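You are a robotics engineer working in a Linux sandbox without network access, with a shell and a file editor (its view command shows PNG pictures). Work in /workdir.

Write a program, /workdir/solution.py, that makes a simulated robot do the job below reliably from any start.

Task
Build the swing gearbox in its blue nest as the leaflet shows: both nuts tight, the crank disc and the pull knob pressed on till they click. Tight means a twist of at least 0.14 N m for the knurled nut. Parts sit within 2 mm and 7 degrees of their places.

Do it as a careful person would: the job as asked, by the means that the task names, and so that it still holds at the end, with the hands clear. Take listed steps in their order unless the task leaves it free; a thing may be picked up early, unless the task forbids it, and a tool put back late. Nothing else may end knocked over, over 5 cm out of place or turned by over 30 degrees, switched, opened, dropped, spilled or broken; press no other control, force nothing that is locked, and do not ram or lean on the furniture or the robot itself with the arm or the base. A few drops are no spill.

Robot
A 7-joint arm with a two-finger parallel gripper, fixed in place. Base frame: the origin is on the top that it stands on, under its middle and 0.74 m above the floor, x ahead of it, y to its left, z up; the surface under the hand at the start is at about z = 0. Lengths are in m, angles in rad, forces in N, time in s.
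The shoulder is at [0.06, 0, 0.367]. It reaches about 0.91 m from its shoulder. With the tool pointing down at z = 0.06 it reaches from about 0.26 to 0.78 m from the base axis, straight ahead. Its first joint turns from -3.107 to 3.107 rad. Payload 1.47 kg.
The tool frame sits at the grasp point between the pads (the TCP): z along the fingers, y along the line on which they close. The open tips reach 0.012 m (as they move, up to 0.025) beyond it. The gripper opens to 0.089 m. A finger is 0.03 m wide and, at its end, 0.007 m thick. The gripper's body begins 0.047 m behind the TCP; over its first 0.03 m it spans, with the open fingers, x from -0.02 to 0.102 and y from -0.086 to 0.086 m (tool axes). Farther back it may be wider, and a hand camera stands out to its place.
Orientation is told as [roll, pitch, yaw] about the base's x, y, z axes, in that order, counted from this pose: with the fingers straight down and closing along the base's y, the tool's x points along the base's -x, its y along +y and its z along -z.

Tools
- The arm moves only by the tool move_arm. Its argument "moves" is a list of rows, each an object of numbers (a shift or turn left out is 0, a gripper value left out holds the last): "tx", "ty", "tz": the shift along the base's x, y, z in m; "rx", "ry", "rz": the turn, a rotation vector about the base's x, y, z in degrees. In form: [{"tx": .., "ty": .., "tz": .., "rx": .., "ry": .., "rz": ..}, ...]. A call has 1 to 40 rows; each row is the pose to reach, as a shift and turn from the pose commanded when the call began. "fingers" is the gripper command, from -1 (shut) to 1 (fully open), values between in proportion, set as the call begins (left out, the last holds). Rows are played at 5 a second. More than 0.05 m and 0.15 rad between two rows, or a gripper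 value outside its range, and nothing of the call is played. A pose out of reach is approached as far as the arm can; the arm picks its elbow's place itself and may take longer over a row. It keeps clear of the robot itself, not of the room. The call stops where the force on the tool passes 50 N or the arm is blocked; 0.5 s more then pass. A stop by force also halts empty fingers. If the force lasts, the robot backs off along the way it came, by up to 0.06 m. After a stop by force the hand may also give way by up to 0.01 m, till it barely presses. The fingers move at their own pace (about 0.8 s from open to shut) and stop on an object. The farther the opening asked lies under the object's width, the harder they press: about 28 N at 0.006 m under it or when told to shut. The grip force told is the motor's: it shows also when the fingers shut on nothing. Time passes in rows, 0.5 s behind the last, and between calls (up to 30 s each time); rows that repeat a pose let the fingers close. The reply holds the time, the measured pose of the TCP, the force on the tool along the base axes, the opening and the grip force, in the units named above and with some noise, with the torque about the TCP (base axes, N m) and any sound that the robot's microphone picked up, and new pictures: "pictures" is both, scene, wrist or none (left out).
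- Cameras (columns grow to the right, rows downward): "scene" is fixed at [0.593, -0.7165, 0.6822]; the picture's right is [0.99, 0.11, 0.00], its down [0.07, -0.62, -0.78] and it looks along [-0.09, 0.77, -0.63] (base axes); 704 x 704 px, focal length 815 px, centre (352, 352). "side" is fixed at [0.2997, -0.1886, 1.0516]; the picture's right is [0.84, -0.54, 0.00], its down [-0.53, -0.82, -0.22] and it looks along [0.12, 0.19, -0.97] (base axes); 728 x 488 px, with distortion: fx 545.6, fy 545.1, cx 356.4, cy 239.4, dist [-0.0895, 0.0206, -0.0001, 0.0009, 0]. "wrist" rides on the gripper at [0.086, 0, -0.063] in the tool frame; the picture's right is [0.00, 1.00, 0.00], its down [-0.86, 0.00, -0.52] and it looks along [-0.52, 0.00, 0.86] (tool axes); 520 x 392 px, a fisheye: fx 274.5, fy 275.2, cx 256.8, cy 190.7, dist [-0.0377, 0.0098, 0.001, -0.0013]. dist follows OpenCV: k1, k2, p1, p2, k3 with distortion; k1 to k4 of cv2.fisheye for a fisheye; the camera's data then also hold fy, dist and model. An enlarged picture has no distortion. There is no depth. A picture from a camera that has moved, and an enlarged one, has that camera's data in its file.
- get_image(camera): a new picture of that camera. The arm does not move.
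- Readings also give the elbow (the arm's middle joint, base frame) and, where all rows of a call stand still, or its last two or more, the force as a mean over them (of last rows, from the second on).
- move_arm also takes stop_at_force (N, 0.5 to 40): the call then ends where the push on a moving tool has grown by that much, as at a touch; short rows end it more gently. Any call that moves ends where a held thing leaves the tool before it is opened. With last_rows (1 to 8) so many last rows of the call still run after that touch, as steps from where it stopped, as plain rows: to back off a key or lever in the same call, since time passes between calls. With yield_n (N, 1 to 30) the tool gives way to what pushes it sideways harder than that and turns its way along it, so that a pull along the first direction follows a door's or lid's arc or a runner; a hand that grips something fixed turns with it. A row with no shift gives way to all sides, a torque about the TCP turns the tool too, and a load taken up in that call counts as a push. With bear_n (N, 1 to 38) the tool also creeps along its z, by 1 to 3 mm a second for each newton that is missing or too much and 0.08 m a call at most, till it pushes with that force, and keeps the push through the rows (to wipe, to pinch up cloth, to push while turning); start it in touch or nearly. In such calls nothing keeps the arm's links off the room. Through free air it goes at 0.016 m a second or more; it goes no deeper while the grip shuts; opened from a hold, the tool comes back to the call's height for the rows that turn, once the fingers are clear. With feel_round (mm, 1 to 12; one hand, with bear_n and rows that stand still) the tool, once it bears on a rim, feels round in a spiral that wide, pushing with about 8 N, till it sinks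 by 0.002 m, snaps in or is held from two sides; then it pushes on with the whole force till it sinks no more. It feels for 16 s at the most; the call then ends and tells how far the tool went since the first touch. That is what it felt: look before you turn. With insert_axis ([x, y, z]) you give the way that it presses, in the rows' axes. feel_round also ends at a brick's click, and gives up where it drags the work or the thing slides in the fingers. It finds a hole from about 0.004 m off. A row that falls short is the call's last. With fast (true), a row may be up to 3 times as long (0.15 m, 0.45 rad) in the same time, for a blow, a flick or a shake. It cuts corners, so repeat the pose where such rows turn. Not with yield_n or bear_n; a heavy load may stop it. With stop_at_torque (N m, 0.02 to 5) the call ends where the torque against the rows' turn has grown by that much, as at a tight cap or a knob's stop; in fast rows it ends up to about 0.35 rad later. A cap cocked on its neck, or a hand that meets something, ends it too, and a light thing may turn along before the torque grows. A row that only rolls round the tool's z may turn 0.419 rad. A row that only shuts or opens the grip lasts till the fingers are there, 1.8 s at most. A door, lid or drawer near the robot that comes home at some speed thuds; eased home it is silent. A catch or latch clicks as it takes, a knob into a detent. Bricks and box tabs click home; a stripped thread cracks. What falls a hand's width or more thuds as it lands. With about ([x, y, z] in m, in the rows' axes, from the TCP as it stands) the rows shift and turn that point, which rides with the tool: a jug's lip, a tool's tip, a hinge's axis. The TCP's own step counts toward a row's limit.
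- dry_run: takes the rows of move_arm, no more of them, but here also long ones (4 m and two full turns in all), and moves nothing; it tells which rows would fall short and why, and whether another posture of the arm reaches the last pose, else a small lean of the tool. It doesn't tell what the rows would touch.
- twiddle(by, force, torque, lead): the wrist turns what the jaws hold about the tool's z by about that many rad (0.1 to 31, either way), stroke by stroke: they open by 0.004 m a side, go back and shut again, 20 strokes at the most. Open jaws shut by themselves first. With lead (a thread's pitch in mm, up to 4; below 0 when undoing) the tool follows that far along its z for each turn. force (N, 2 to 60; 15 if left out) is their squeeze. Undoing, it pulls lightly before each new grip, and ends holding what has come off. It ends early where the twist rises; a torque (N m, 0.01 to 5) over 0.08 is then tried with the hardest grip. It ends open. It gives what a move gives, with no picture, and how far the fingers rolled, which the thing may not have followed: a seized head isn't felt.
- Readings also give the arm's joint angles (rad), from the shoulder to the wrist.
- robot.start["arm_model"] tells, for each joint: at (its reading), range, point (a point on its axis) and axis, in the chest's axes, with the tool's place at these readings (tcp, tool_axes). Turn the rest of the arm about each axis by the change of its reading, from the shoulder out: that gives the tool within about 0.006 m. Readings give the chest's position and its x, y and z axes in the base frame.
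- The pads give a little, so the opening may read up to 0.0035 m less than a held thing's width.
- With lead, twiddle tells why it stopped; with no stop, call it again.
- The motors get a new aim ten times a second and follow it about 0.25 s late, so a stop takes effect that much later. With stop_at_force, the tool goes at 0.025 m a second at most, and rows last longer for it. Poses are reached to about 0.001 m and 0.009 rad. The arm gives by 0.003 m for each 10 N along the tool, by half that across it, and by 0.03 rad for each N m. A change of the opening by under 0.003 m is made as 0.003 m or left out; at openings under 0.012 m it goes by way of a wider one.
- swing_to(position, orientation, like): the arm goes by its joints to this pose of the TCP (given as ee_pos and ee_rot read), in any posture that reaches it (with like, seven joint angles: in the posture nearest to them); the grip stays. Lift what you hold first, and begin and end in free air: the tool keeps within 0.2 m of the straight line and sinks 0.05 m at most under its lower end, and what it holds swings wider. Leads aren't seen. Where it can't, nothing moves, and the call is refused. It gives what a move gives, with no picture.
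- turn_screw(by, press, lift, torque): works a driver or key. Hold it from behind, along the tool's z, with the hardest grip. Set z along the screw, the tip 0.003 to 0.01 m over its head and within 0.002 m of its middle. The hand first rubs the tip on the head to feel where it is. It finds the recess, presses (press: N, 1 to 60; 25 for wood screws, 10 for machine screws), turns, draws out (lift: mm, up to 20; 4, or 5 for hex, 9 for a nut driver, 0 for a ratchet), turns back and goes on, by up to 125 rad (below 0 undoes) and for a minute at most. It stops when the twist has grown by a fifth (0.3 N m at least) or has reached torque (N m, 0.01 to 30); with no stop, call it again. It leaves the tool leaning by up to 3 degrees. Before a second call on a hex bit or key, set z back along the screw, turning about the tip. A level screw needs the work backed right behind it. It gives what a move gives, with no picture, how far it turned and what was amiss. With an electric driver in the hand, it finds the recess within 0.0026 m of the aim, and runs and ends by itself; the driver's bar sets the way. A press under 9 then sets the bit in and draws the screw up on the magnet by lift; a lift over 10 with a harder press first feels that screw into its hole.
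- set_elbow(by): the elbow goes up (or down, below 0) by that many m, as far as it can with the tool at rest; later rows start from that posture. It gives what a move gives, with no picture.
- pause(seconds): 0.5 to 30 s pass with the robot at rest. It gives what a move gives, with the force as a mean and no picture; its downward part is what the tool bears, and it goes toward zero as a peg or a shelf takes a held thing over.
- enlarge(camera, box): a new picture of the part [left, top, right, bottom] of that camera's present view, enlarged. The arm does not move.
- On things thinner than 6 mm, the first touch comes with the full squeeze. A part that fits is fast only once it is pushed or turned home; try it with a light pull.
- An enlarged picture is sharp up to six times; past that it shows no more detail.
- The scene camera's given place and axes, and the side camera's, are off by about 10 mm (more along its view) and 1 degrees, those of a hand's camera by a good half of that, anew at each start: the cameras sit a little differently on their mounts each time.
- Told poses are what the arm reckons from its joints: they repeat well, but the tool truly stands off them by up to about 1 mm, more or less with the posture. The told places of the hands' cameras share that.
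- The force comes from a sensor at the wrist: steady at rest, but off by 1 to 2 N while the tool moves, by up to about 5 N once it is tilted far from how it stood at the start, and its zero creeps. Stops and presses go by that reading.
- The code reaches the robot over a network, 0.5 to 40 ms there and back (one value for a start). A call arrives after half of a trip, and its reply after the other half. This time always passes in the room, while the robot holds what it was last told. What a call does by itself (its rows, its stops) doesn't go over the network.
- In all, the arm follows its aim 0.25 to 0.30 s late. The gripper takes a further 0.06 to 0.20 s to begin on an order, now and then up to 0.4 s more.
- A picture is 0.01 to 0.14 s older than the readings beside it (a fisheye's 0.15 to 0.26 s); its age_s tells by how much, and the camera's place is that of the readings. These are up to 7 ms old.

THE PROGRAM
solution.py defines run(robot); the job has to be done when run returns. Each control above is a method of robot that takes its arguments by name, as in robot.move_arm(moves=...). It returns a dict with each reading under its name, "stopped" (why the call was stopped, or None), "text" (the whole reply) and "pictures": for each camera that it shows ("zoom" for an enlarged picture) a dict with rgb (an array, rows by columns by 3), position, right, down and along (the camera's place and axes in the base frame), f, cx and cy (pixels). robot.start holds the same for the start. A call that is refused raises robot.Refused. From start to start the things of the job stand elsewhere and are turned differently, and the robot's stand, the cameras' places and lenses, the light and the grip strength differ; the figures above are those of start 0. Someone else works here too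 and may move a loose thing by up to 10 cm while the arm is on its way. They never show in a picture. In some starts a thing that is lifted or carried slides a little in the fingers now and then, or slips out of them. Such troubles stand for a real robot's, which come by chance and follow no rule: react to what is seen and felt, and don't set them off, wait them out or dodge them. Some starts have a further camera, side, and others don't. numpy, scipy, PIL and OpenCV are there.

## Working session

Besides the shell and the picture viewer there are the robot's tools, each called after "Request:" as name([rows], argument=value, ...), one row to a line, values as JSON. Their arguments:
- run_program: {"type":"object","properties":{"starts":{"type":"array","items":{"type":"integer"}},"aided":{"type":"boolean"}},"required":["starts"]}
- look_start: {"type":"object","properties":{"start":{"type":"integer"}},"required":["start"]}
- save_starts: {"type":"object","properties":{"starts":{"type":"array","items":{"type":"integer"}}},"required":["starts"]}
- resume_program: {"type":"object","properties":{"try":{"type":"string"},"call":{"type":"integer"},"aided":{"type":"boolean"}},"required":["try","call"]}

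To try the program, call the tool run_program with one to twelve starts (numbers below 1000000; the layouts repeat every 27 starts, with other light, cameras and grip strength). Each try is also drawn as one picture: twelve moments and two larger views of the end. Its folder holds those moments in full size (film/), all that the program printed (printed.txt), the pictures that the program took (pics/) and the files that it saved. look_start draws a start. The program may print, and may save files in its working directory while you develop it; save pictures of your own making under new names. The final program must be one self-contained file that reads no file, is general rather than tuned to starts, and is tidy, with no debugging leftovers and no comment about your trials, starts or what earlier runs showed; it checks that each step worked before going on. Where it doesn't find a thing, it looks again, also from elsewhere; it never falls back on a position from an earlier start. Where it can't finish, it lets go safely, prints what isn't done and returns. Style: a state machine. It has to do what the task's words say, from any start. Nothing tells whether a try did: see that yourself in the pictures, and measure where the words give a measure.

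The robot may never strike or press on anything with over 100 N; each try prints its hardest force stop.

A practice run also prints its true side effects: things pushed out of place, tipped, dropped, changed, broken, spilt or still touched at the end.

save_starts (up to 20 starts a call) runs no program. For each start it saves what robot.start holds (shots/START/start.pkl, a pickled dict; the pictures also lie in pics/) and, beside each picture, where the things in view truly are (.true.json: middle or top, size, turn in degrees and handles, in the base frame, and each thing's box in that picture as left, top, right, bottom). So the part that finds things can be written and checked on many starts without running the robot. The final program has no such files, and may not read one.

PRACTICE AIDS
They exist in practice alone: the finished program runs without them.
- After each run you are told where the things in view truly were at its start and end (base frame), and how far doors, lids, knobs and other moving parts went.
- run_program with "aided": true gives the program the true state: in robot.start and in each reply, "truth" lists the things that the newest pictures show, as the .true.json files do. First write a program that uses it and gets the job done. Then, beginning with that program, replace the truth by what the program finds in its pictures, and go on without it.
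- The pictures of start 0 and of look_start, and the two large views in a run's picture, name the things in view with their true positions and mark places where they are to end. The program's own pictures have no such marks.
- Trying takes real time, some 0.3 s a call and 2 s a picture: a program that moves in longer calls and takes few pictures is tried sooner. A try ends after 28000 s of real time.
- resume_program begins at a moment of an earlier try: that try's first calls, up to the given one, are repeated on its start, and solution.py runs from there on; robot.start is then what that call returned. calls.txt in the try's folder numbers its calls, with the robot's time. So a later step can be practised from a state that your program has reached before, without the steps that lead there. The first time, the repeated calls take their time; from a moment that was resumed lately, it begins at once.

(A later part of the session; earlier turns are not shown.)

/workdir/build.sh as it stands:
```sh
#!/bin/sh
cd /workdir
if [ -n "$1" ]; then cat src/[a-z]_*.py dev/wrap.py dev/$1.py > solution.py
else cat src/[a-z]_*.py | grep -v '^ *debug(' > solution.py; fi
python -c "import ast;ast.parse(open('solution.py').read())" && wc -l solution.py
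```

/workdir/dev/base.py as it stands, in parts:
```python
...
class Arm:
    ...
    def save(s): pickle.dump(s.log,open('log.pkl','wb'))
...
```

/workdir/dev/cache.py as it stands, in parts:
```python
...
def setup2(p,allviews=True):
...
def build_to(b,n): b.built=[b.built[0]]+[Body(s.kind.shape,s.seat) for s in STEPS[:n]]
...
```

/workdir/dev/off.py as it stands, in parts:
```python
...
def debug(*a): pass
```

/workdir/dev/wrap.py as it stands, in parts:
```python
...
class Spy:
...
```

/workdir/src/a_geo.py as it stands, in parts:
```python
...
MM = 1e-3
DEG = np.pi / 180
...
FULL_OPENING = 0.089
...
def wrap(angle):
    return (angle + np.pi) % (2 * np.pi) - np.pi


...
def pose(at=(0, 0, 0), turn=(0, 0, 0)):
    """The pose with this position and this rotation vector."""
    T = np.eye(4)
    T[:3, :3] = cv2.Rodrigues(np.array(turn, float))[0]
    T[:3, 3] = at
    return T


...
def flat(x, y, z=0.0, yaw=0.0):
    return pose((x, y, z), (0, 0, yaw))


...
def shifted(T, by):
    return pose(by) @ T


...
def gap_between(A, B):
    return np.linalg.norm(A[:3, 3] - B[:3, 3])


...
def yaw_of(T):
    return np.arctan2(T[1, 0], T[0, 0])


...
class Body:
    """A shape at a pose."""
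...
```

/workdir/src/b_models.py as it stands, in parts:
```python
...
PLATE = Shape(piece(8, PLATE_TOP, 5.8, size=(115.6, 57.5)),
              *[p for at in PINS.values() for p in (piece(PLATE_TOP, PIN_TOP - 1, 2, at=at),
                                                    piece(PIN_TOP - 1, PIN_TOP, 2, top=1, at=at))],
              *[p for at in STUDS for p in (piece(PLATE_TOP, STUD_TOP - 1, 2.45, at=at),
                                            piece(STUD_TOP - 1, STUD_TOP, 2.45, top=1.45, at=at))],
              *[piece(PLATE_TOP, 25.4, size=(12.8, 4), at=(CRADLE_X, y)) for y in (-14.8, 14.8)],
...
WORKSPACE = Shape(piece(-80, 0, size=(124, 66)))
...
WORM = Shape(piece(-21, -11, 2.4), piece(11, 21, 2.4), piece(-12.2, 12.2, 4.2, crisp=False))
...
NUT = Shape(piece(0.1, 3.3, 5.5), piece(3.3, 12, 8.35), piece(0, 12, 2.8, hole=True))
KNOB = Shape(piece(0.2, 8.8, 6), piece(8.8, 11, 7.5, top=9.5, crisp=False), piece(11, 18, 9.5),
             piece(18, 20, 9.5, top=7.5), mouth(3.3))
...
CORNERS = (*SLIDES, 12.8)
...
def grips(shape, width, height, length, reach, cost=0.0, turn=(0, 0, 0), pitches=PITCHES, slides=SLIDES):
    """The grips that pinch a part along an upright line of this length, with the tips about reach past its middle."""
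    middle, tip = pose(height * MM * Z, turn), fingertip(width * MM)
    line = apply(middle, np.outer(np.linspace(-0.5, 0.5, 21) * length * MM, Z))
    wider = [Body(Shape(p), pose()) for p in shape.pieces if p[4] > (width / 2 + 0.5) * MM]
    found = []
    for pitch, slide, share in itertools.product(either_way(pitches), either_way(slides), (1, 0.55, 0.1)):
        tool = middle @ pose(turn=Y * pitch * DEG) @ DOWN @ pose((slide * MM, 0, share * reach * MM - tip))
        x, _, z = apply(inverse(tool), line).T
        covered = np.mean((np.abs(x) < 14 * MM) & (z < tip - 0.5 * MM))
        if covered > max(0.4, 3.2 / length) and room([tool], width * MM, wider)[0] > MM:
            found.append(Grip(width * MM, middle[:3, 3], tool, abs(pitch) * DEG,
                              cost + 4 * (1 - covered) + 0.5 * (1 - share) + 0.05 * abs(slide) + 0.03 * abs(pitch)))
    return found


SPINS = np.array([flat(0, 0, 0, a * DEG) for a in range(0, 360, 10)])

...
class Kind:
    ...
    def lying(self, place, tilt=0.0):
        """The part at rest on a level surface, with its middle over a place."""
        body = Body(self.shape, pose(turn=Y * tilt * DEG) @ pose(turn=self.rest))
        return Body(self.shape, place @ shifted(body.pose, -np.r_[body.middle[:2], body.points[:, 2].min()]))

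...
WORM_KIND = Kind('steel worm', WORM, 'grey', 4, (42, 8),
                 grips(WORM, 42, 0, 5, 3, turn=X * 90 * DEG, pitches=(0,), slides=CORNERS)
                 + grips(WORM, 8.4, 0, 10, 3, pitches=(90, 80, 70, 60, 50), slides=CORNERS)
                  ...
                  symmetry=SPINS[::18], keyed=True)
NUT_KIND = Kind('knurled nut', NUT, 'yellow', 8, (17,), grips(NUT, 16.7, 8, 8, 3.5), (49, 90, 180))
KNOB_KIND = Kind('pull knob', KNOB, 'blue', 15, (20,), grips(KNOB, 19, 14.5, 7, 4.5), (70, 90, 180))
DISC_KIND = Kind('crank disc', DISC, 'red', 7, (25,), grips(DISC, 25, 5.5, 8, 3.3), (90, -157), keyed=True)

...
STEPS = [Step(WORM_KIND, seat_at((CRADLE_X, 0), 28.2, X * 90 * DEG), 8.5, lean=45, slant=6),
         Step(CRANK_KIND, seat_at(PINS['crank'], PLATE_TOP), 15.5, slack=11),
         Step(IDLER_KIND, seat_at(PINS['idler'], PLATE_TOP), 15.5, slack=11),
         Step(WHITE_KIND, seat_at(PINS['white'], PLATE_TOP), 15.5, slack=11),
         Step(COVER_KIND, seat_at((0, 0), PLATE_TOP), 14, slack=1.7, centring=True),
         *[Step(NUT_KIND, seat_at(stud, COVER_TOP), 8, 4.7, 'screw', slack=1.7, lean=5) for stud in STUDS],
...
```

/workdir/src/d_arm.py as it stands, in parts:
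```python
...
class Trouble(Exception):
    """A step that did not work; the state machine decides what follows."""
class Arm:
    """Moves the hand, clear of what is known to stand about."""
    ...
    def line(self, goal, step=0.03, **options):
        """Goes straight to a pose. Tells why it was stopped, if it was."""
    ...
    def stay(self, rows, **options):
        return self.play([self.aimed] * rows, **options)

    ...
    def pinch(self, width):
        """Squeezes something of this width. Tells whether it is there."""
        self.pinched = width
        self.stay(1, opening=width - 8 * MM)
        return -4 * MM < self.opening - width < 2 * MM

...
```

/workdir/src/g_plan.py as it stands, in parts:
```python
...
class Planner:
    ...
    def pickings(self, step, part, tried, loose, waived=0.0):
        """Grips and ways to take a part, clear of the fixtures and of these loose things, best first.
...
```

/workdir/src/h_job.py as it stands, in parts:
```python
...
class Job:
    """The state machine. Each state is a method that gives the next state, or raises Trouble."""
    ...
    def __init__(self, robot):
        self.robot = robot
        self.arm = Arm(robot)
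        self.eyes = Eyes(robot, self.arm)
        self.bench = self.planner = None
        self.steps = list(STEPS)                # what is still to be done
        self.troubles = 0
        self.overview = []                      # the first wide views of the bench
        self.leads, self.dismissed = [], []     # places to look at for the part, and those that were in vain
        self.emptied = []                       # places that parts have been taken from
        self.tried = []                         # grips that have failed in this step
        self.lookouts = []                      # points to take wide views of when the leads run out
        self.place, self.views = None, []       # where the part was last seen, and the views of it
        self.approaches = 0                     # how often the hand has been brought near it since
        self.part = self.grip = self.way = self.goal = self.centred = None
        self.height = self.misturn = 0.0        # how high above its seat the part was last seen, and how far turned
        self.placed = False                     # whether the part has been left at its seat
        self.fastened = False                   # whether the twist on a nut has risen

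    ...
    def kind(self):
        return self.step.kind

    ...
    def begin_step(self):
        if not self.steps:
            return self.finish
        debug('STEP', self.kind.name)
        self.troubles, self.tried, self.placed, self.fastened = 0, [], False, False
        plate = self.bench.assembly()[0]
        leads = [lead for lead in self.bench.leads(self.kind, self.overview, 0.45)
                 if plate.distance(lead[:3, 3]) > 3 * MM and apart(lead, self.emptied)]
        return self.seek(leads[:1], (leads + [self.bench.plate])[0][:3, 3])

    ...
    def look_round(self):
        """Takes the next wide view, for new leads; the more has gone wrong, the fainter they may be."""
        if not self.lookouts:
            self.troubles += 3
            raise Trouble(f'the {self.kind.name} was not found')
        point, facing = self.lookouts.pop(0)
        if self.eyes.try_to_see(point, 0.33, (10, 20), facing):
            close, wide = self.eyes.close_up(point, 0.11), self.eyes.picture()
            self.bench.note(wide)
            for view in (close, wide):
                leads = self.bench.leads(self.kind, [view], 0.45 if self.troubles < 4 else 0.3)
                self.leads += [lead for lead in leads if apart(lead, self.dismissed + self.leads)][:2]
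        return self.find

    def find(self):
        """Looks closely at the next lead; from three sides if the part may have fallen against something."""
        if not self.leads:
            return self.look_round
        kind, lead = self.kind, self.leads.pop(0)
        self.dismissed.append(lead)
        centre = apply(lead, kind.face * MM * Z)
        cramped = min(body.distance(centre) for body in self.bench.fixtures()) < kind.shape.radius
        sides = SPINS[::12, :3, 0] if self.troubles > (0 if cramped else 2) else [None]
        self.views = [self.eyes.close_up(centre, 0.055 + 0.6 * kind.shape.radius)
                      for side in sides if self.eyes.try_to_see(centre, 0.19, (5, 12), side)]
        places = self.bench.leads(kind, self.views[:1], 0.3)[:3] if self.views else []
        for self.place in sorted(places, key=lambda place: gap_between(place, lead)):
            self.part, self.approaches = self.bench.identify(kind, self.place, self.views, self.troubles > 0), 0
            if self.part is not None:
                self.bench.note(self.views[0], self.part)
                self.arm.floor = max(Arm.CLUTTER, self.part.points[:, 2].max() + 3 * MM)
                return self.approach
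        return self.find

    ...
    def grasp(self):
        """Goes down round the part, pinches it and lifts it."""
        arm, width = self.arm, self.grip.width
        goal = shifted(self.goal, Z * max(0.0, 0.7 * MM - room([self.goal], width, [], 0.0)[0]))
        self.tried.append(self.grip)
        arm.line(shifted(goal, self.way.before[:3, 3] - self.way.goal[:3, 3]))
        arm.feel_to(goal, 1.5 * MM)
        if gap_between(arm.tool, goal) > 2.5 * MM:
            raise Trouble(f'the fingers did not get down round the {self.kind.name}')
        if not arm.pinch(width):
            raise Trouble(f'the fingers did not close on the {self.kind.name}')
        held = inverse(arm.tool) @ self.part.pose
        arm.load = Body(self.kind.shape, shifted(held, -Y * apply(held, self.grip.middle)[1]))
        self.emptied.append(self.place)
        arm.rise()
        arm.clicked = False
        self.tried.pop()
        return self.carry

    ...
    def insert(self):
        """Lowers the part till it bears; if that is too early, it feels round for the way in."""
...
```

View /workdir/view/s.png

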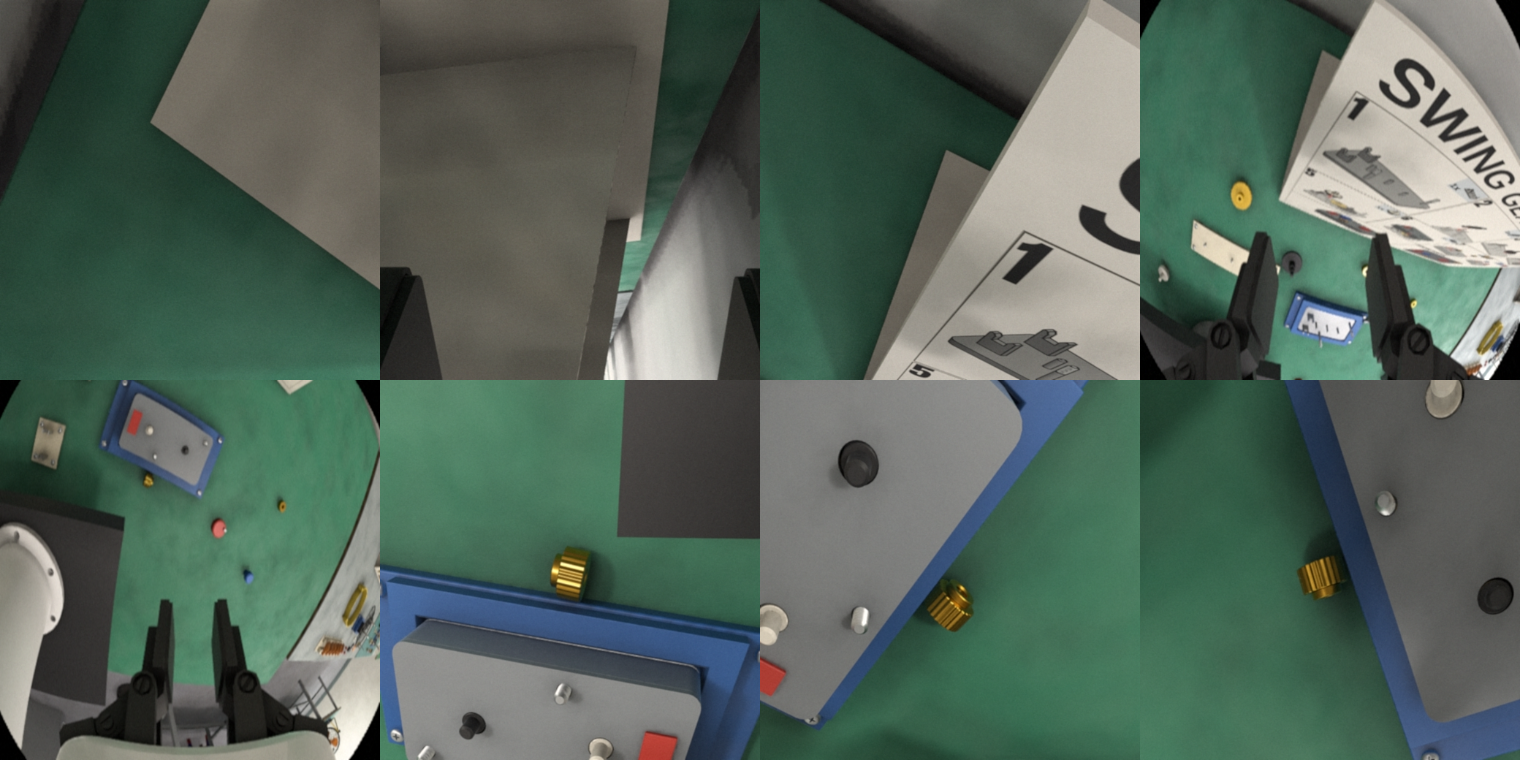

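```bash
cd /workdir && uniq -c runs/040_start439/printed.txt; sed -n 1,215p src/a_geo.py | grep -n "def \|class " | tr '\n' ' '; grep -n "def apart" -A4 src/a_geo.py; cat dev/wrap.py; cat dev/r3.py; cat dev/r9.py
```

```text
      1 approach: the steel worm is no longer seen where it was
      1 look_round: the steel worm was not found
     15 grasp: the fingers did not close on the steel worm
      1 Not done: steel worm, black crank gear, yellow idler gear, white gear, cover, knurled nut, knurled nut, pull knob, crank disc
3:A state machine (class Job) surveys the bench, then takes each part through 28:def wrap(angle): 32:def unit(v): 36:def pose(at=(0, 0, 0), turn=(0, 0, 0)): 44:def frame(x, y, z, at): 50:def flat(x, y, z=0.0, yaw=0.0): 54:def along(axis, at): 61:def inverse(T): 65:def apply(T, points): 69:def shifted(T, by): 73:def turned(T, turn, about=None): 79:def turn_between(A, B): 83:def angle_between(a, b): 87:def twist_between(A, B): 91:def gap_between(A, B): 95:def apart(T, others): 100:def yaw_of(T): 104:def outward(point): 109:def piece(z0, z1, r=0.0, top=None, size=None, at=(0, 0), hole=False, crisp=True): 118:class Shape: 121:    def __init__(self, *pieces): 134:    def rim(p, r, z): 152:    def distance(self, points): 169:    def edges(self, eye): 186:    def hides(self, points, eye, slack): 201:class Body: 206:    def distance(self, points): 210:    def middle(self): 214:    def points(self): 95:def apart(T, others):
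96-    """Whether a place is none of these others."""
97-    return all(gap_between(T, other) > 14 * MM for other in others)
98-
99-


import pickle, time, traceback
np.set_printoptions(precision=3, suppress=True, linewidth=250)
LOG = open('debug.txt', 'w')
def debug(*a):
    print(*a, file=LOG, flush=True)
class Spy:
    def __init__(s, robot):
        s.r = robot; s.start = robot.start; s.Refused = robot.Refused; s.log = [('start', {}, dict(robot.start))]; s.t0 = time.time(); s.truth = robot.start.get('truth', [])
    def __getattr__(s, name):
        f = getattr(s.r, name)
        def call(**kw):
            try: r = f(**kw)
            except s.Refused as e:
                debug('  REFUSED', name, e); s.log.append((name, kw, {'refused': str(e)})); raise
            s.log.append((name, kw, dict(r)))
            if 'truth' in r and r.get('pictures'): s.truth = r['truth']
            if 'ee_pos' in r:
                k = {a: (round(b, 3) if isinstance(b, float) else b) for a, b in kw.items() if a not in ('moves', 'position', 'orientation', 'like')}
                x = {a: r[a] for a in ('heard', 'mean force', 'fingers rolled', 'strokes') if a in r and name != 'pause'}
                q = ' dq %.2f' % np.abs(np.array(kw['like']) - r['joint angles']).max() if 'like' in kw else ''
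                if name != 'pause' or 'heard' in r: debug(f"  #{len(s.log)-1} {name[:5]}{len(kw.get('moves', [])) or ''} {k or ''} t{r['clock']} w{time.time()-s.t0:.0f} c{time.process_time():.0f} p{r['ee_pos']} r{np.round(r['ee_rot'], 2)} F{r['wrist_force']} o{r['opening']} g{r['gripper_force']} {x or ''}", (r['stopped'] or '')[:110], q)
            else: debug(f"  #{len(s.log)-1} {name}")
            return r
        return call
    def save(s): pickle.dump(s.log, open('log.pkl', 'wb'))
def run(robot):
    spy = Spy(robot)
    job = None
    try:
        job = Job(spy)
        job.run()
    except Exception:
        traceback.print_exc(); debug(traceback.format_exc())
    spy.save()
    if job and job.bench: pickle.dump((job.eyes.trim, job.bench.nest.pose, job.bench.plate, job.arm.furniture[1].pose), open('cal.pkl', 'wb'))
    print('calls', len(spy.log), 'clock', [r['clock'] for _, _, r in spy.log if 'clock' in r][-1], 'wall', round(time.time() - spy.t0), 'cpu', round(time.process_time()))
import warnings; warnings.simplefilter('ignore')
NAME = {WORM_KIND.name: 'steel worm', COVER_KIND.name: 'gearbox cover', CRANK_KIND.name: 'crank gear', IDLER_KIND.name: 'idler gear', WHITE_KIND.name: 'worm gear', NUT_KIND.name: 'knurled nut', KNOB_KIND.name: 'pull knob', DISC_KIND.name: 'crank disc'}
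def truth_of(job):
    ts = [t for t in job.robot.truth if t['name'] == NAME[job.kind.name]]
    return [(np.round(apply(inverse(job.bench.plate), t['centre']) / MM).astype(int).tolist(), t['tilt']) for t in ts]
class Dropper(Job):
    def grasp(s):
        if s.dropped_once: debug('TRUTH', truth_of(s), np.round(apply(inverse(s.bench.plate), s.part.middle) / MM), round(s.kind.tilt(s.part.pose) / DEG))
        return super().grasp()
    def insert(s):
        arm = s.arm
        if not s.dropped_once and 9 - len(s.steps) in s.which:
            s.dropped_once = True
            d = np.r_[s.rnd.normal(size=2) * s.rnd.choice([0.002, 0.012, 0.02]), 0]
            arm.line(shifted(arm.aimed, d)); arm.stay(2, opening=min(0.089, s.grip.width + 0.012)); arm.stay(3, opening=s.grip.width - 0.008)
            s.sight0 = s.eyes.close_up(apply(s.bench.plate, 0.02 * Z), 0.12)
            print('DROP', s.kind.name, np.round(d / MM)[:2], truth_of(s)); debug('DROP', s.kind.name, truth_of(s))
        if s.kind is DISC_KIND and 8 not in s.which: s.goal = turned(s.goal, 10 * DEG * Z, s.landing()[:3, 3])
        return super().insert()
    def true_up(s):
        print('TRUE_UP', round(s.misturn / DEG, 1)); return super().true_up()
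    def begin_step(s):
        s.dropped_once = False
        if 5 > max(s.which) < 9 - len(s.steps): s.steps = []
        return super().begin_step()
def run(robot):
    spy = Spy(robot); job = Dropper(spy); job.rnd = np.random.default_rng(int(abs(robot.start['ee_pos'][1]) * 1e4))
    job.which = WHICH[job.rnd.integers(len(WHICH))]
    try: job.run()
    except Exception: traceback.print_exc(); debug(traceback.format_exc())
    if job.steps:
        debug('EXTRA'); job.arm.open_to(0.03)
        for k in range(3):
            c = apply(job.bench.plate, 0.02 * Z)
            if job.eyes.try_to_see(c, 0.19, (5, 12), apply(SPINS[12 * k], X)): job.eyes.close_up(c, 0.08)
        print('END', job.kind.name, truth_of(job))
    spy.save(); pickle.dump((job.eyes.trim, job.bench.nest.pose, job.bench.plate, job.arm.furniture[1].pose), open('cal.pkl', 'wb'))
WHICH = [(0, 2, 4), (1, 3, 4), (2, 4), (3, 4), (4, 6), (1, 7)]
```

```bash
cd /workdir && cat > /tmp/e.py <<'E'
import sys; sys.path.insert(0,'dev'); from sub import sub
sub('h_job.py',[("""        self.lookouts = []   ""","""        self.missed = []                        # places where the fingers have closed on nothing
        self.lookouts = []   """),
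("""        self.troubles, self.tried, self.placed, self.fastened = 0, [], False, False
""","""        self.troubles, self.tried, self.missed, self.placed, self.fastened = 0, [], [], False, False
"""),
("""            self.troubles += 3
            raise Trouble(f'the {self.kind.name} was not found')
""","""            self.troubles, self.missed = self.troubles + 3, []
            raise Trouble(f'the {self.kind.name} was not found')
"""),
("""        for self.place in sorted(places, key=lambda place: gap_between(place, lead)):
""","""        places = [place for place in places if sum(gap_between(place, other) < 0.03 for other in self.missed) < 4]
        for self.place in sorted(places, key=lambda place: gap_between(place, lead)):
"""),
("""        if not arm.pinch(width):
            raise Trouble(f'the fingers did not close""","""        if not arm.pinch(width):
            self.missed.append(self.place)
            raise Trouble(f'the fingers did not close""")])
sub('b_models.py',[("""if p[4] > (width / 2 + 0.5) * MM]
""","""if p[4] > (width / 2 + 0.5) * MM and not any(turn)]
"""),("""SPINS = np.array(""","""def end_grips(shape, length, height, face, reach, cost=0.0):
    \"\"\"The grips that pinch a part by its two ends, as it lies on its side.\"\"\"
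    return grips(shape, length, height, face, reach, cost, X * 90 * DEG, (0,), CORNERS)


SPINS = np.array("""),
("""grips(WORM, 42, 0, 5, 3, turn=X * 90 * DEG, pitches=(0,), slides=CORNERS)""","""end_grips(WORM, 42, 0, 5, 3)"""),
("""8, (17,), grips(NUT, 16.7, 8, 8, 3.5), (49, 90, 180))""","""8, (17,),
                grips(NUT, 16.7, 8, 8, 3.5) + end_grips(NUT, 12, 6, 10, 5, cost=8), (49, 90, 180))"""),
("""15, (20,), grips(KNOB, 19, 14.5, 7, 4.5), (70, 90, 180))""","""15, (20,),
                 grips(KNOB, 19, 14.5, 7, 4.5) + end_grips(KNOB, 20, 10, 10, 5, cost=8), (70, 90, 180))""")])
E
python /tmp/e.py; cat > dev/t_wall.py <<'E'
from dev.cache import *
p=R('030_start389'); j,V=setup2(p); b=j.bench; j.arm.floor=0.04; j.arm.work=[Body(WORKSPACE,shifted(b.nest.pose,0.05*Z))]
b.gaps[:]=1
for n,tilt,off in ((5,90,8.5),(7,70,9.7),(8,90,12.7)):
  step=STEPS[n]; build_to(b,n); k=step.kind
  for x,y in ((-60,-1),(-30,-1),(0,-1),(30,-1),(60,-1),(0,1),(0,3)):
    part=k.lying(b.nest.pose@flat(x*MM,y*(42.85+off)*MM if abs(y)==1 else 0.1),tilt); t=time.time()
    P=j.planner.pickings(step,part,[],[]); w=0
    if not P: P=j.planner.pickings(step,part,[],[],waived=2.5*MM); w=1
    print(k.name,x,y,part.middle*1000,len(P),w,(P[0][0].width,round(P[0][0].pitch/DEG),round(P[0][1].cost,1)) if P else None,round(time.time()-t,1))
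E
./py -m dev.t_wall
```

```text
knurled nut -60 -1 [174.98 -98.8    9.09] 3 0 (0.012, 0, np.float64(24.7)) 0.7
knurled nut -30 -1 [ 171.33 -128.58    9.09] 5 0 (0.012, 0, np.float64(24.3)) 0.7
knurled nut 0 -1 [ 167.68 -158.35    9.09] 6 0 (0.012, 0, np.float64(23.5)) 0.7
knurled nut 30 -1 [ 164.02 -188.13    9.09] 8 0 (0.012, 0, np.float64(22.5)) 0.7
knurled nut 60 -1 [ 160.37 -217.91    9.09] 9 0 (0.012, 0, np.float64(21.9)) 0.8
knurled nut 0 1 [ 269.61 -170.85    9.09] 6 0 (0.012, 0, np.float64(21.2)) 0.8
knurled nut 0 3 [ 317.9  -176.78    9.09] 8 0 (0.0167, 45, np.float64(13.3)) 0.0
pull knob -60 -1 [173.79 -98.65   9.76] 2 0 (0.02, 0, np.float64(26.2)) 1.0
pull knob -30 -1 [ 170.14 -128.43    9.76] 2 0 (0.02, 0, np.float64(28.5)) 1.0
pull knob 0 -1 [ 166.48 -158.21    9.76] 2 0 (0.02, 0, np.float64(28.4)) 1.0
pull knob 30 -1 [ 162.83 -187.98    9.76] 2 0 (0.02, 0, np.float64(30.5)) 1.0
pull knob 60 -1 [ 159.18 -217.76    9.76] 3 0 (0.02, 0, np.float64(27.0)) 1.0
pull knob 0 1 [ 270.8  -171.      9.76] 5 0 (0.02, 0, np.float64(25.0)) 1.0
pull knob 0 3 [ 317.9  -176.78    9.76] 3 0 (0.019, 32, np.float64(12.4)) 0.0
crank disc -60 -1 [170.81 -98.29  13.25] 0 1 None 2.2
crank disc -30 -1 [ 167.16 -128.06   13.25] 0 1 None 2.2
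crank disc 0 -1 [ 163.51 -157.84   13.25] 16 1 (0.025, 60, np.float64(21.2)) 2.0
crank disc 30 -1 [ 159.86 -187.62   13.25] 26 1 (0.025, 60, np.float64(21.1)) 2.0
crank disc 60 -1 [ 156.2  -217.4    13.25] 41 1 (0.025, 60, np.float64(21.0)) 2.0
crank disc 0 1 [ 273.78 -171.37   13.25] 58 1 (0.025, 90, np.float64(19.8)) 1.7
crank disc 0 3 [ 317.9  -176.78   13.25] 8 0 (0.025, 45, np.float64(13.3)) 0.0
```

```bash
cd /workdir && cat > dev/r12.py <<'E'
FIRST, LAST = 5, 6
def run(robot):
    global fit_best
    arm = Arm(robot)
    arm.line(shifted(arm.aimed, Z * (0.32 - arm.aimed[2, 3])), opening=FULL_OPENING)
    r = arm.stay(3, pictures='both')
    spy = Spy(robot)
    spy.start = {**robot.start, **r}; spy.log = [('start', {}, dict(spy.start))]
    real = fit_best
    def fit_best(shape, guesses, *how):
        if shape is not PLATE: return real(shape, guesses, *how)
        yaw = [t['yaw'] for t in spy.truth if 'plate' in t['name']][0] * DEG
        return Body(PLATE, min(guesses, key=lambda T: abs(wrap(yaw_of(T) - yaw)))), 1.0
    class Late(Job):
        def survey(s):
            Job.survey(s); s.bench.built += [Body(t.kind.shape, t.seat) for t in STEPS[:FIRST]]; s.steps = STEPS[FIRST:LAST]
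            return s.begin_step
    job = None
    try:
        job = Late(spy); job.run()
    except Exception:
        traceback.print_exc(); debug(traceback.format_exc())
    spy.save()
    if job and job.bench: pickle.dump((job.eyes.trim, job.bench.nest.pose, job.bench.plate, job.arm.furniture[1].pose), open('cal.pkl', 'wb'))
E
./build.sh r12; tail -5 runs/040_start443/calls.txt
```

```text
2077 solution.py
438 728.2 s swing_to
439 729.3 s pause
440 729.3 s enlarge
441 737.0 s move_arm
442 738.6 s move_arm
```

Request:
resume_program(try="040_start443", call=485, aided=true)

```text
refused: call: 1 to 442 in that try
```

Request:
resume_program(try="040_start443", call=440, aided=true)

```text
start 443: the program ran to its end; ended at 1004 s after 104 calls; force stops 0; side effects: none; picture: runs/045_start443/film.png
truly, at the start (base frame, m): crank gear middle [0.356, -0.019, 0.017], turned 80.0 degrees; idler gear middle [0.323, -0.244, 0.01], turned 59.0 degrees; worm gear middle [0.232, 0.167, 0.018], turned 168.0 degrees; steel worm middle [0.15, -0.177, 0.004], turned 110.0 degrees; gearbox cover middle [0.274, -0.516, 0.014], turned -125.0 degrees; knurled nut middle [0.21, -0.412, 0.006], turned 138.0 degrees; knurled nut middle [0.031, -0.229, 0.006], turned 3.0 degrees; crank disc middle [0.138, -0.291, 0.009], turned -65.0 degrees; pull knob middle [0.082, -0.388, 0.01], turned -46.0 degrees; gearbox leaflet middle [0.488, -0.153, 0.133], turned -96.0 degrees; gearbox plate middle [0.219, -0.164, 0.028], turned -97.0 degrees
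truly, at the end (base frame, m): crank gear middle [0.216, -0.19, 0.031], turned -5.0 degrees; idler gear middle [0.219, -0.164, 0.024], turned 33.0 degrees; worm gear middle [0.222, -0.139, 0.032], turned 127.0 degrees; steel worm middle [0.223, -0.12, 0.028], turned 83.0 degrees; gearbox cover middle [0.219, -0.164, 0.027], turned -97.0 degrees; knurled nut middle [0.199, -0.153, 0.045], turned -166.0 degrees; knurled nut middle [0.167, -0.157, 0.008], turned 169.0 degrees; crank disc middle [0.138, -0.291, 0.009], turned -65.0 degrees; pull knob middle [0.082, -0.388, 0.01], turned -46.0 degrees; gearbox plate middle [0.219, -0.164, 0.028], turned -97.0 degrees; gearbox leaflet middle [0.488, -0.153, 0.133], turned -96.0 degrees
The gearbox is built.
```

```bash
cd /workdir && sed -i 's/FIRST, LAST = 5, 6/FIRST, LAST = 5, 7/' dev/r12.py && ./build.sh r12
```

```text
2077 solution.py
```

Request:
resume_program(try="040_start443", call=440, aided=true)

```text
start 443: the program ran to its end; ended at 1387 s after 249 calls; force stops 0; side effects: none; picture: runs/046_start443/film.png
truly, at the start (base frame, m): crank gear middle [0.356, -0.019, 0.017], turned 80.0 degrees; idler gear middle [0.323, -0.244, 0.01], turned 59.0 degrees; worm gear middle [0.232, 0.167, 0.018], turned 168.0 degrees; steel worm middle [0.15, -0.177, 0.004], turned 110.0 degrees; gearbox cover middle [0.274, -0.516, 0.014], turned -125.0 degrees; knurled nut middle [0.21, -0.412, 0.006], turned 138.0 degrees; knurled nut middle [0.031, -0.229, 0.006], turned 3.0 degrees; crank disc middle [0.138, -0.291, 0.009], turned -65.0 degrees; pull knob middle [0.082, -0.388, 0.01], turned -46.0 degrees; gearbox leaflet middle [0.488, -0.153, 0.133], turned -96.0 degrees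; gearbox plate middle [0.219, -0.164, 0.028], turned -97.0 degrees
truly, at the end (base frame, m): crank gear middle [0.216, -0.19, 0.031], turned -5.0 degrees; worm gear middle [0.222, -0.138, 0.032], turned 131.0 degrees; gearbox cover middle [0.219, -0.164, 0.027], turned -97.0 degrees; knurled nut middle [0.199, -0.152, 0.045], turned 108.0 degrees; knurled nut middle [0.232, -0.213, 0.045], turned 75.0 degrees; crank disc middle [0.138, -0.291, 0.009], turned -65.0 degrees; pull knob middle [0.082, -0.388, 0.01], turned -46.0 degrees; gearbox plate middle [0.219, -0.164, 0.028], turned -97.0 degrees; gearbox leaflet middle [0.488, -0.153, 0.133], turned -96.0 degrees
The gearbox is built.
```

```bash
cd /workdir && cat runs/046_start443/printed.txt; grep -E "^STATE|^grip" runs/046_start443/debug.txt | cut -c1-40 | tr '\n' ';' | sed 's/STATE //g'; echo; for d in runs/039_* runs/040_* runs/041_*; do echo -n "${d#runs/}: "; grep -v "gearbox is built" $d/printed.txt | cut -c1-60 | uniq -c | sed 's/^ *//' | head -5| tr '\n' ';'; echo; done | grep -v ': $'; awk 'length>120' src/*.py | grep -v 'debug('
```

```text
The gearbox is built.
start;survey;begin_step;find;approach;grip 0.0167 0 0.57 1.58 [-1.384  0.796  ;grasp;carry;aim;insert;tighten;check;begin_step;find;approach;grip 0.012 0 9.02 25.54 [-0.701  0.462  ;grasp;carry;set_down;find;approach;grip 0.0167 45 1.9 14.11 [-0.29   0.462 ;grasp;carry;set_down;find;approach;grip 0.0167 45 1.9 13.22 [-0.691  0.989 ;grasp;carry;set_down;find;approach;grip 0.0167 45 1.65 13.1 [-1.465  1.187 ;grasp;carry;set_down;find;approach;grip 0.0167 0 0.57 0.84 [-1.156  0.502  ;grasp;carry;aim;insert;tighten;check;begin_step;finish;
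039_start425: 1 approach: the steel worm is no longer seen where it was;
039_start428: 1 grasp: the fingers did not close on the steel worm;
039_start430: 1 approach: the crank disc is no longer seen where it was;
039_start431: 1 carry: stopped on the way: the held thing left the tool; the;
040_start432: 1 grasp: the fingers did not close on the steel worm;1 approach: the steel worm is no longer seen where it was;
040_start433: 1 approach: the steel worm is no longer seen where it was;1 aim: the steel worm lies askew in the fingers;
040_start436: 1 carry: the white gear slipped out of the fingers;1 carry: stopped on the way: the held thing left the tool; the;1 set_down: stopped on the way: the held thing left the tool; ;
040_start438: 1 Not done: knurled nut, knurled nut, pull knob, crank disc;
040_start439: 1 approach: the steel worm is no longer seen where it was;1 look_round: the steel worm was not found;15 grasp: the fingers did not close on the steel worm;1 Not done: steel worm, black crank gear, yellow idler gear, w;
040_start440: 1 Not done: steel worm, black crank gear, yellow idler gear, w;
040_start441: 1 aim: the steel worm lies askew in the fingers;2 carry: stopped on the way: the held thing left the tool; the;
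040_start443: 1 carry: stopped on the way: the held thing left the tool; the;1 check: the knurled nut does not sit in its place;14 approach: there is no way to take the knurled nut;1 grasp: the fingers did not close on the knurled nut;3 approach: there is no way to take the knurled nut;
041_start445: 1 approach: the yellow idler gear is no longer seen where it w;
```

```bash
cd /workdir && ./build.sh r3
```

```text
2064 solution.py
```

Request:
run_program(starts=[440,438,439,467,465,470,469,472], aided=true)

```text
start 440: the program ran to its end; ended at 754 s after 354 calls; force stops 0; side effects: none; picture: runs/047_start440/film.png
truly, at the start (base frame, m): crank gear middle [0.345, -0.054, 0.017], turned 98.0 degrees; idler gear middle [0.271, -0.323, 0.01], turned -135.0 degrees; worm gear middle [0.39, 0.102, 0.018], turned -179.0 degrees; steel worm middle [0.21, -0.316, 0.004], turned -152.0 degrees; gearbox cover middle [0.305, -0.45, 0.014], turned -170.0 degrees; knurled nut middle [0.053, -0.285, 0.006], turned -108.0 degrees; knurled nut middle [0.173, -0.469, 0.006], turned 171.0 degrees; crank disc middle [0.285, -0.066, 0.009], turned 39.0 degrees; pull knob middle [0.037, -0.333, 0.01], turned 142.0 degrees; gearbox leaflet middle [0.49, -0.147, 0.133], turned -94.0 degrees; gearbox plate middle [0.204, -0.142, 0.028], turned -94.0 degrees
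truly, at the end (base frame, m): crank gear middle [0.202, -0.168, 0.031], turned 27.0 degrees; idler gear middle [0.204, -0.142, 0.024], turned 10.0 degrees; worm gear middle [0.206, -0.116, 0.032], turned -59.0 degrees; steel worm middle [0.206, -0.097, 0.028], turned -94.0 degrees; gearbox cover middle [0.204, -0.142, 0.027], turned -94.0 degrees; knurled nut middle [0.219, -0.19, 0.045], turned -112.0 degrees; knurled nut middle [0.183, -0.132, 0.045], turned 94.0 degrees; crank disc middle [0.202, -0.168, 0.049], turned -95.0 degrees; pull knob middle [0.206, -0.116, 0.052], turned -115.0 degrees; gearbox plate middle [0.204, -0.142, 0.028], turned -94.0 degrees; gearbox leaflet middle [0.49, -0.147, 0.133], turned -94.0 degrees
insert: the steel worm slipped out of the fingers
approach: the yellow idler gear is no longer seen where it was
The gearbox is built.
calls 355 clock 753.6 wall 1668 cpu 63

start 438: the program ran to its end; ended at 1126 s after 425 calls; force stops 0; side effects: none; picture: runs/047_start438/film.png
truly, at the start (base frame, m): crank gear middle [0.242, 0.227, 0.017], turned -63.0 degrees; idler gear middle [0.132, 0.344, 0.01], turned 117.0 degrees; worm gear middle [0.221, 0.41, 0.018], turned -154.0 degrees; steel worm middle [0.369, -0.094, 0.004], turned 94.0 degrees; gearbox cover middle [0.43, -0.154, 0.014], turned 158.0 degrees; knurled nut middle [0.498, -0.094, 0.006], turned 132.0 degrees; knurled nut middle [0.318, -0.248, 0.006], turned -164.0 degrees; crank disc middle [0.399, -0.353, 0.009], turned 64.0 degrees; pull knob middle [0.391, -0.014, 0.01], turned -12.0 degrees; gearbox plate middle [0.267, 0.026, 0.028], turned -46.0 degrees; gearbox leaflet middle [0.476, 0.211, 0.133], turned -46.0 degrees
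truly, at the end (base frame, m): crank gear middle [0.286, 0.007, 0.031], turned -151.0 degrees; idler gear middle [0.268, 0.026, 0.024], turned -30.0 degrees; worm gear middle [0.25, 0.045, 0.032], turned -162.0 degrees; steel worm middle [0.237, 0.059, 0.028], turned -45.0 degrees; gearbox cover middle [0.268, 0.026, 0.027], turned -46.0 degrees; knurled nut middle [0.246, 0.018, 0.045], turned 115.0 degrees; knurled nut middle [0.314, 0.005, 0.045], turned -93.0 degrees; crank disc middle [0.286, 0.007, 0.049], turned -44.0 degrees; pull knob middle [0.25, 0.045, 0.052], turned -40.0 degrees; gearbox plate middle [0.268, 0.026, 0.028], turned -46.0 degrees; gearbox leaflet middle [0.476, 0.211, 0.133], turned -46.0 degrees
carry: stopped on the way: the held thing left the tool; the commanded pose is now the measured one
approach: the knurled nut is no longer seen where it was
insert: the knurled nut did not go into its place
carry: stopped on the way: the held thing left the tool; the commanded pose is now the measured one
The gearbox is built.
calls 426 clock 1125.5 wall 2281 cpu 65

start 439: the program ran to its end; ended at 742 s after 336 calls; force stops 0; side effects: none; picture: runs/047_start439/film.png
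truly, at the start (base frame, m): crank gear middle [0.302, -0.116, 0.017], turned 162.0 degrees; idler gear middle [0.376, -0.007, 0.01], turned -20.0 degrees; worm gear middle [0.177, 0.165, 0.018], turned 92.0 degrees; steel worm middle [0.222, -0.315, 0.01], turned -1.0 degrees; gearbox cover middle [0.04, -0.527, 0.014], turned 156.0 degrees; knurled nut middle [0.327, -0.258, 0.006], turned 28.0 degrees; knurled nut middle [0.273, -0.422, 0.006], turned -36.0 degrees; crank disc middle [-0.024, -0.209, 0.009], turned -171.0 degrees; pull knob middle [0.123, -0.437, 0.01], turned -84.0 degrees; gearbox leaflet middle [0.473, -0.284, 0.133], turned -93.0 degrees; gearbox plate middle [0.202, -0.218, 0.028], turned -96.0 degrees
truly, at the end (base frame, m): crank gear middle [0.2, -0.243, 0.031], turned 107.0 degrees; idler gear middle [0.202, -0.217, 0.024], turned -20.0 degrees; worm gear middle [0.205, -0.192, 0.032], turned -35.0 degrees; steel worm middle [0.207, -0.173, 0.028], turned -96.0 degrees; gearbox cover middle [0.202, -0.217, 0.027], turned -96.0 degrees; knurled nut middle [0.182, -0.206, 0.045], turned -123.0 degrees; knurled nut middle [0.217, -0.266, 0.045], turned 5.0 degrees; crank disc middle [0.2, -0.243, 0.049], turned -96.0 degrees; pull knob middle [0.205, -0.192, 0.052], turned -73.0 degrees; gearbox plate middle [0.202, -0.217, 0.028], turned -96.0 degrees; gearbox leaflet middle [0.473, -0.284, 0.133], turned -93.0 degrees
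approach: the crank disc is no longer seen where it was
The gearbox is built.
calls 337 clock 741.6 wall 1620 cpu 55

start 467: the program ran to its end; ended at 756 s after 354 calls; force stops 0; side effects: none; picture: runs/047_start467/film.png
truly, at the start (base frame, m): crank gear middle [0.345, -0.054, 0.017], turned 98.0 degrees; idler gear middle [0.271, -0.323, 0.01], turned -135.0 degrees; worm gear middle [0.39, 0.102, 0.018], turned -179.0 degrees; steel worm middle [0.21, -0.316, 0.004], turned -152.0 degrees; gearbox cover middle [0.305, -0.45, 0.014], turned -170.0 degrees; knurled nut middle [0.053, -0.285, 0.006], turned -108.0 degrees; knurled nut middle [0.173, -0.469, 0.006], turned 171.0 degrees; crank disc middle [0.285, -0.066, 0.009], turned 39.0 degrees; pull knob middle [0.037, -0.333, 0.01], turned 142.0 degrees; gearbox leaflet middle [0.49, -0.147, 0.133], turned -94.0 degrees; gearbox plate middle [0.204, -0.142, 0.028], turned -94.0 degrees
truly, at the end (base frame, m): crank gear middle [0.202, -0.168, 0.031], turned 27.0 degrees; idler gear middle [0.204, -0.143, 0.024], turned -126.0 degrees; worm gear middle [0.206, -0.117, 0.032], turned -49.0 degrees; steel worm middle [0.207, -0.098, 0.028], turned -94.0 degrees; gearbox cover middle [0.204, -0.143, 0.027], turned -94.0 degrees; knurled nut middle [0.22, -0.191, 0.045], turned -80.0 degrees; knurled nut middle [0.183, -0.132, 0.045], turned 88.0 degrees; crank disc middle [0.202, -0.168, 0.049], turned -94.0 degrees; pull knob middle [0.206, -0.117, 0.052], turned -127.0 degrees; gearbox plate middle [0.204, -0.143, 0.028], turned -94.0 degrees; gearbox leaflet middle [0.49, -0.147, 0.133], turned -94.0 degrees
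approach: the cover is no longer seen where it was
The gearbox is built.
calls 355 clock 756.2 wall 1686 cpu 52

start 465: the program ran to its end; ended at 1029 s after 361 calls; force stops 0; side effects: none; picture: runs/047_start465/film.png
truly, at the start (base frame, m): crank gear middle [0.242, 0.227, 0.017], turned -63.0 degrees; idler gear middle [0.132, 0.344, 0.01], turned 117.0 degrees; worm gear middle [0.221, 0.41, 0.018], turned -154.0 degrees; steel worm middle [0.369, -0.094, 0.004], turned 94.0 degrees; gearbox cover middle [0.43, -0.154, 0.014], turned 158.0 degrees; knurled nut middle [0.498, -0.094, 0.006], turned 132.0 degrees; knurled nut middle [0.318, -0.248, 0.006], turned -164.0 degrees; crank disc middle [0.399, -0.353, 0.009], turned 64.0 degrees; pull knob middle [0.391, -0.014, 0.01], turned -12.0 degrees; gearbox plate middle [0.267, 0.026, 0.028], turned -46.0 degrees; gearbox leaflet middle [0.476, 0.211, 0.133], turned -46.0 degrees
truly, at the end (base frame, m): crank gear middle [0.285, 0.007, 0.031], turned -151.0 degrees; worm gear middle [0.25, 0.045, 0.032], turned 176.0 degrees; steel worm middle [0.236, 0.059, 0.028], turned -47.0 degrees; gearbox cover middle [0.268, 0.026, 0.027], turned -47.0 degrees; knurled nut middle [0.246, 0.018, 0.045], turned 83.0 degrees; knurled nut middle [0.314, 0.005, 0.045], turned -179.0 degrees; crank disc middle [0.285, 0.007, 0.049], turned -47.0 degrees; pull knob middle [0.25, 0.045, 0.052], turned 37.0 degrees; gearbox plate middle [0.267, 0.026, 0.028], turned -47.0 degrees; gearbox leaflet middle [0.476, 0.211, 0.133], turned -46.0 degrees
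grasp: the fingers did not close on the knurled nut
The gearbox is built.
calls 362 clock 1028.5 wall 2119 cpu 43

start 470: the program ran to its end; ended at 804 s after 404 calls; force stops 0; side effects: none; picture: runs/047_start470/film.png
truly, at the start (base frame, m): crank gear middle [0.356, -0.019, 0.017], turned 80.0 degrees; idler gear middle [0.323, -0.244, 0.01], turned 59.0 degrees; worm gear middle [0.232, 0.167, 0.018], turned 168.0 degrees; steel worm middle [0.15, -0.177, 0.004], turned 110.0 degrees; gearbox cover middle [0.274, -0.516, 0.014], turned -125.0 degrees; knurled nut middle [0.21, -0.412, 0.006], turned 138.0 degrees; knurled nut middle [0.031, -0.229, 0.006], turned 3.0 degrees; crank disc middle [0.138, -0.291, 0.009], turned -65.0 degrees; pull knob middle [0.082, -0.388, 0.01], turned -46.0 degrees; gearbox leaflet middle [0.488, -0.153, 0.133], turned -96.0 degrees; gearbox plate middle [0.219, -0.164, 0.028], turned -97.0 degrees
truly, at the end (base frame, m): crank gear middle [0.216, -0.19, 0.031], turned -1.0 degrees; idler gear middle [0.219, -0.165, 0.024], turned 30.0 degrees; steel worm middle [0.224, -0.12, 0.028], turned 83.0 degrees; gearbox cover middle [0.219, -0.165, 0.027], turned -97.0 degrees; knurled nut middle [0.232, -0.214, 0.045], turned 107.0 degrees; knurled nut middle [0.199, -0.153, 0.045], turned 62.0 degrees; crank disc middle [0.216, -0.19, 0.049], turned -98.0 degrees; pull knob middle [0.222, -0.139, 0.052], turned -36.0 degrees; gearbox plate middle [0.219, -0.165, 0.028], turned -97.0 degrees; gearbox leaflet middle [0.488, -0.153, 0.133], turned -96.0 degrees
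grasp: the fingers did not get down round the steel worm
grasp: the fingers did not get down round the steel worm
grasp: the fingers did not get down round the steel worm
The gearbox is built.
calls 405 clock 804.5 wall 1711 cpu 62

start 469: the program ran to its end; ended at 732 s after 373 calls; force stops 0; side effects: none; picture: runs/047_start469/film.png
truly, at the start (base frame, m): crank gear middle [0.102, 0.35, 0.023], turned -130.0 degrees; idler gear middle [0.315, 0.22, 0.01], turned 50.0 degrees; worm gear middle [0.364, 0.175, 0.018], turned -94.0 degrees; steel worm middle [0.199, 0.376, 0.004], turned -155.0 degrees; gearbox cover middle [0.456, -0.141, 0.014], turned 80.0 degrees; knurled nut middle [0.386, 0.013, 0.006], turned 40.0 degrees; knurled nut middle [0.439, 0.056, 0.006], turned 104.0 degrees; crank disc middle [0.336, -0.007, 0.009], turned 154.0 degrees; pull knob middle [0.487, 0.038, 0.01], turned -10.0 degrees; gearbox leaflet middle [0.437, 0.337, 0.133], turned -39.0 degrees; gearbox plate middle [0.244, 0.136, 0.028], turned -41.0 degrees
truly, at the end (base frame, m): crank gear middle [0.264, 0.119, 0.031], turned 148.0 degrees; idler gear middle [0.244, 0.137, 0.024], turned 22.0 degrees; worm gear middle [0.225, 0.154, 0.032], turned -64.0 degrees; steel worm middle [0.21, 0.166, 0.028], turned -41.0 degrees; gearbox cover middle [0.244, 0.136, 0.027], turned -41.0 degrees; knurled nut middle [0.292, 0.12, 0.045], turned 26.0 degrees; knurled nut middle [0.223, 0.126, 0.045], turned -162.0 degrees; crank disc middle [0.264, 0.119, 0.049], turned -41.0 degrees; pull knob middle [0.225, 0.154, 0.052], turned 10.0 degrees; gearbox plate middle [0.244, 0.137, 0.028], turned -41.0 degrees; gearbox leaflet middle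 [0.437, 0.337, 0.133], turned -39.0 degrees
The gearbox is built.
calls 374 clock 732.1 wall 1637 cpu 39

start 472: the program ran to its end; ended at 681 s after 312 calls; force stops 0; side effects: none; picture: runs/047_start472/film.png
truly, at the start (base frame, m): crank gear middle [0.895, -0.032, 0.017], turned -18.0 degrees; idler gear middle [0.755, -0.036, 0.01], turned 125.0 degrees; worm gear middle [0.637, 0.046, 0.018], turned -88.0 degrees; steel worm middle [0.629, 0.203, 0.004], turned 59.0 degrees; gearbox cover middle [0.428, 0.08, 0.014], turned -115.0 degrees; knurled nut middle [0.66, 0.268, 0.006], turned 163.0 degrees; knurled nut middle [0.58, 0.27, 0.006], turned -4.0 degrees; crank disc middle [0.74, 0.235, 0.009], turned -3.0 degrees; pull knob middle [0.592, 0.07, 0.01], turned 12.0 degrees
truly, at the end (base frame, m): crank gear middle [0.747, 0.08, 0.031], turned -26.0 degrees; idler gear middle [0.773, 0.079, 0.024], turned 87.0 degrees; worm gear middle [0.799, 0.078, 0.032], turned 14.0 degrees; steel worm middle [0.818, 0.078, 0.028], turned 178.0 degrees; gearbox cover middle [0.773, 0.079, 0.027], turned 177.0 degrees; knurled nut middle [0.783, 0.1, 0.045], turned -176.0 degrees; knurled nut middle [0.725, 0.062, 0.045], turned 85.0 degrees; crank disc middle [0.747, 0.08, 0.049], turned 178.0 degrees; pull knob middle [0.799, 0.078, 0.052], turned 12.0 degrees; gearbox plate middle [0.773, 0.079, 0.028], turned 177.0 degrees; gearbox leaflet middle [0.76, -0.199, 0.133], turned 177.0 degrees
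grasp: the fingers did not close on the steel worm
The gearbox is built.
calls 313 clock 681.3 wall 1425 cpu 51
```

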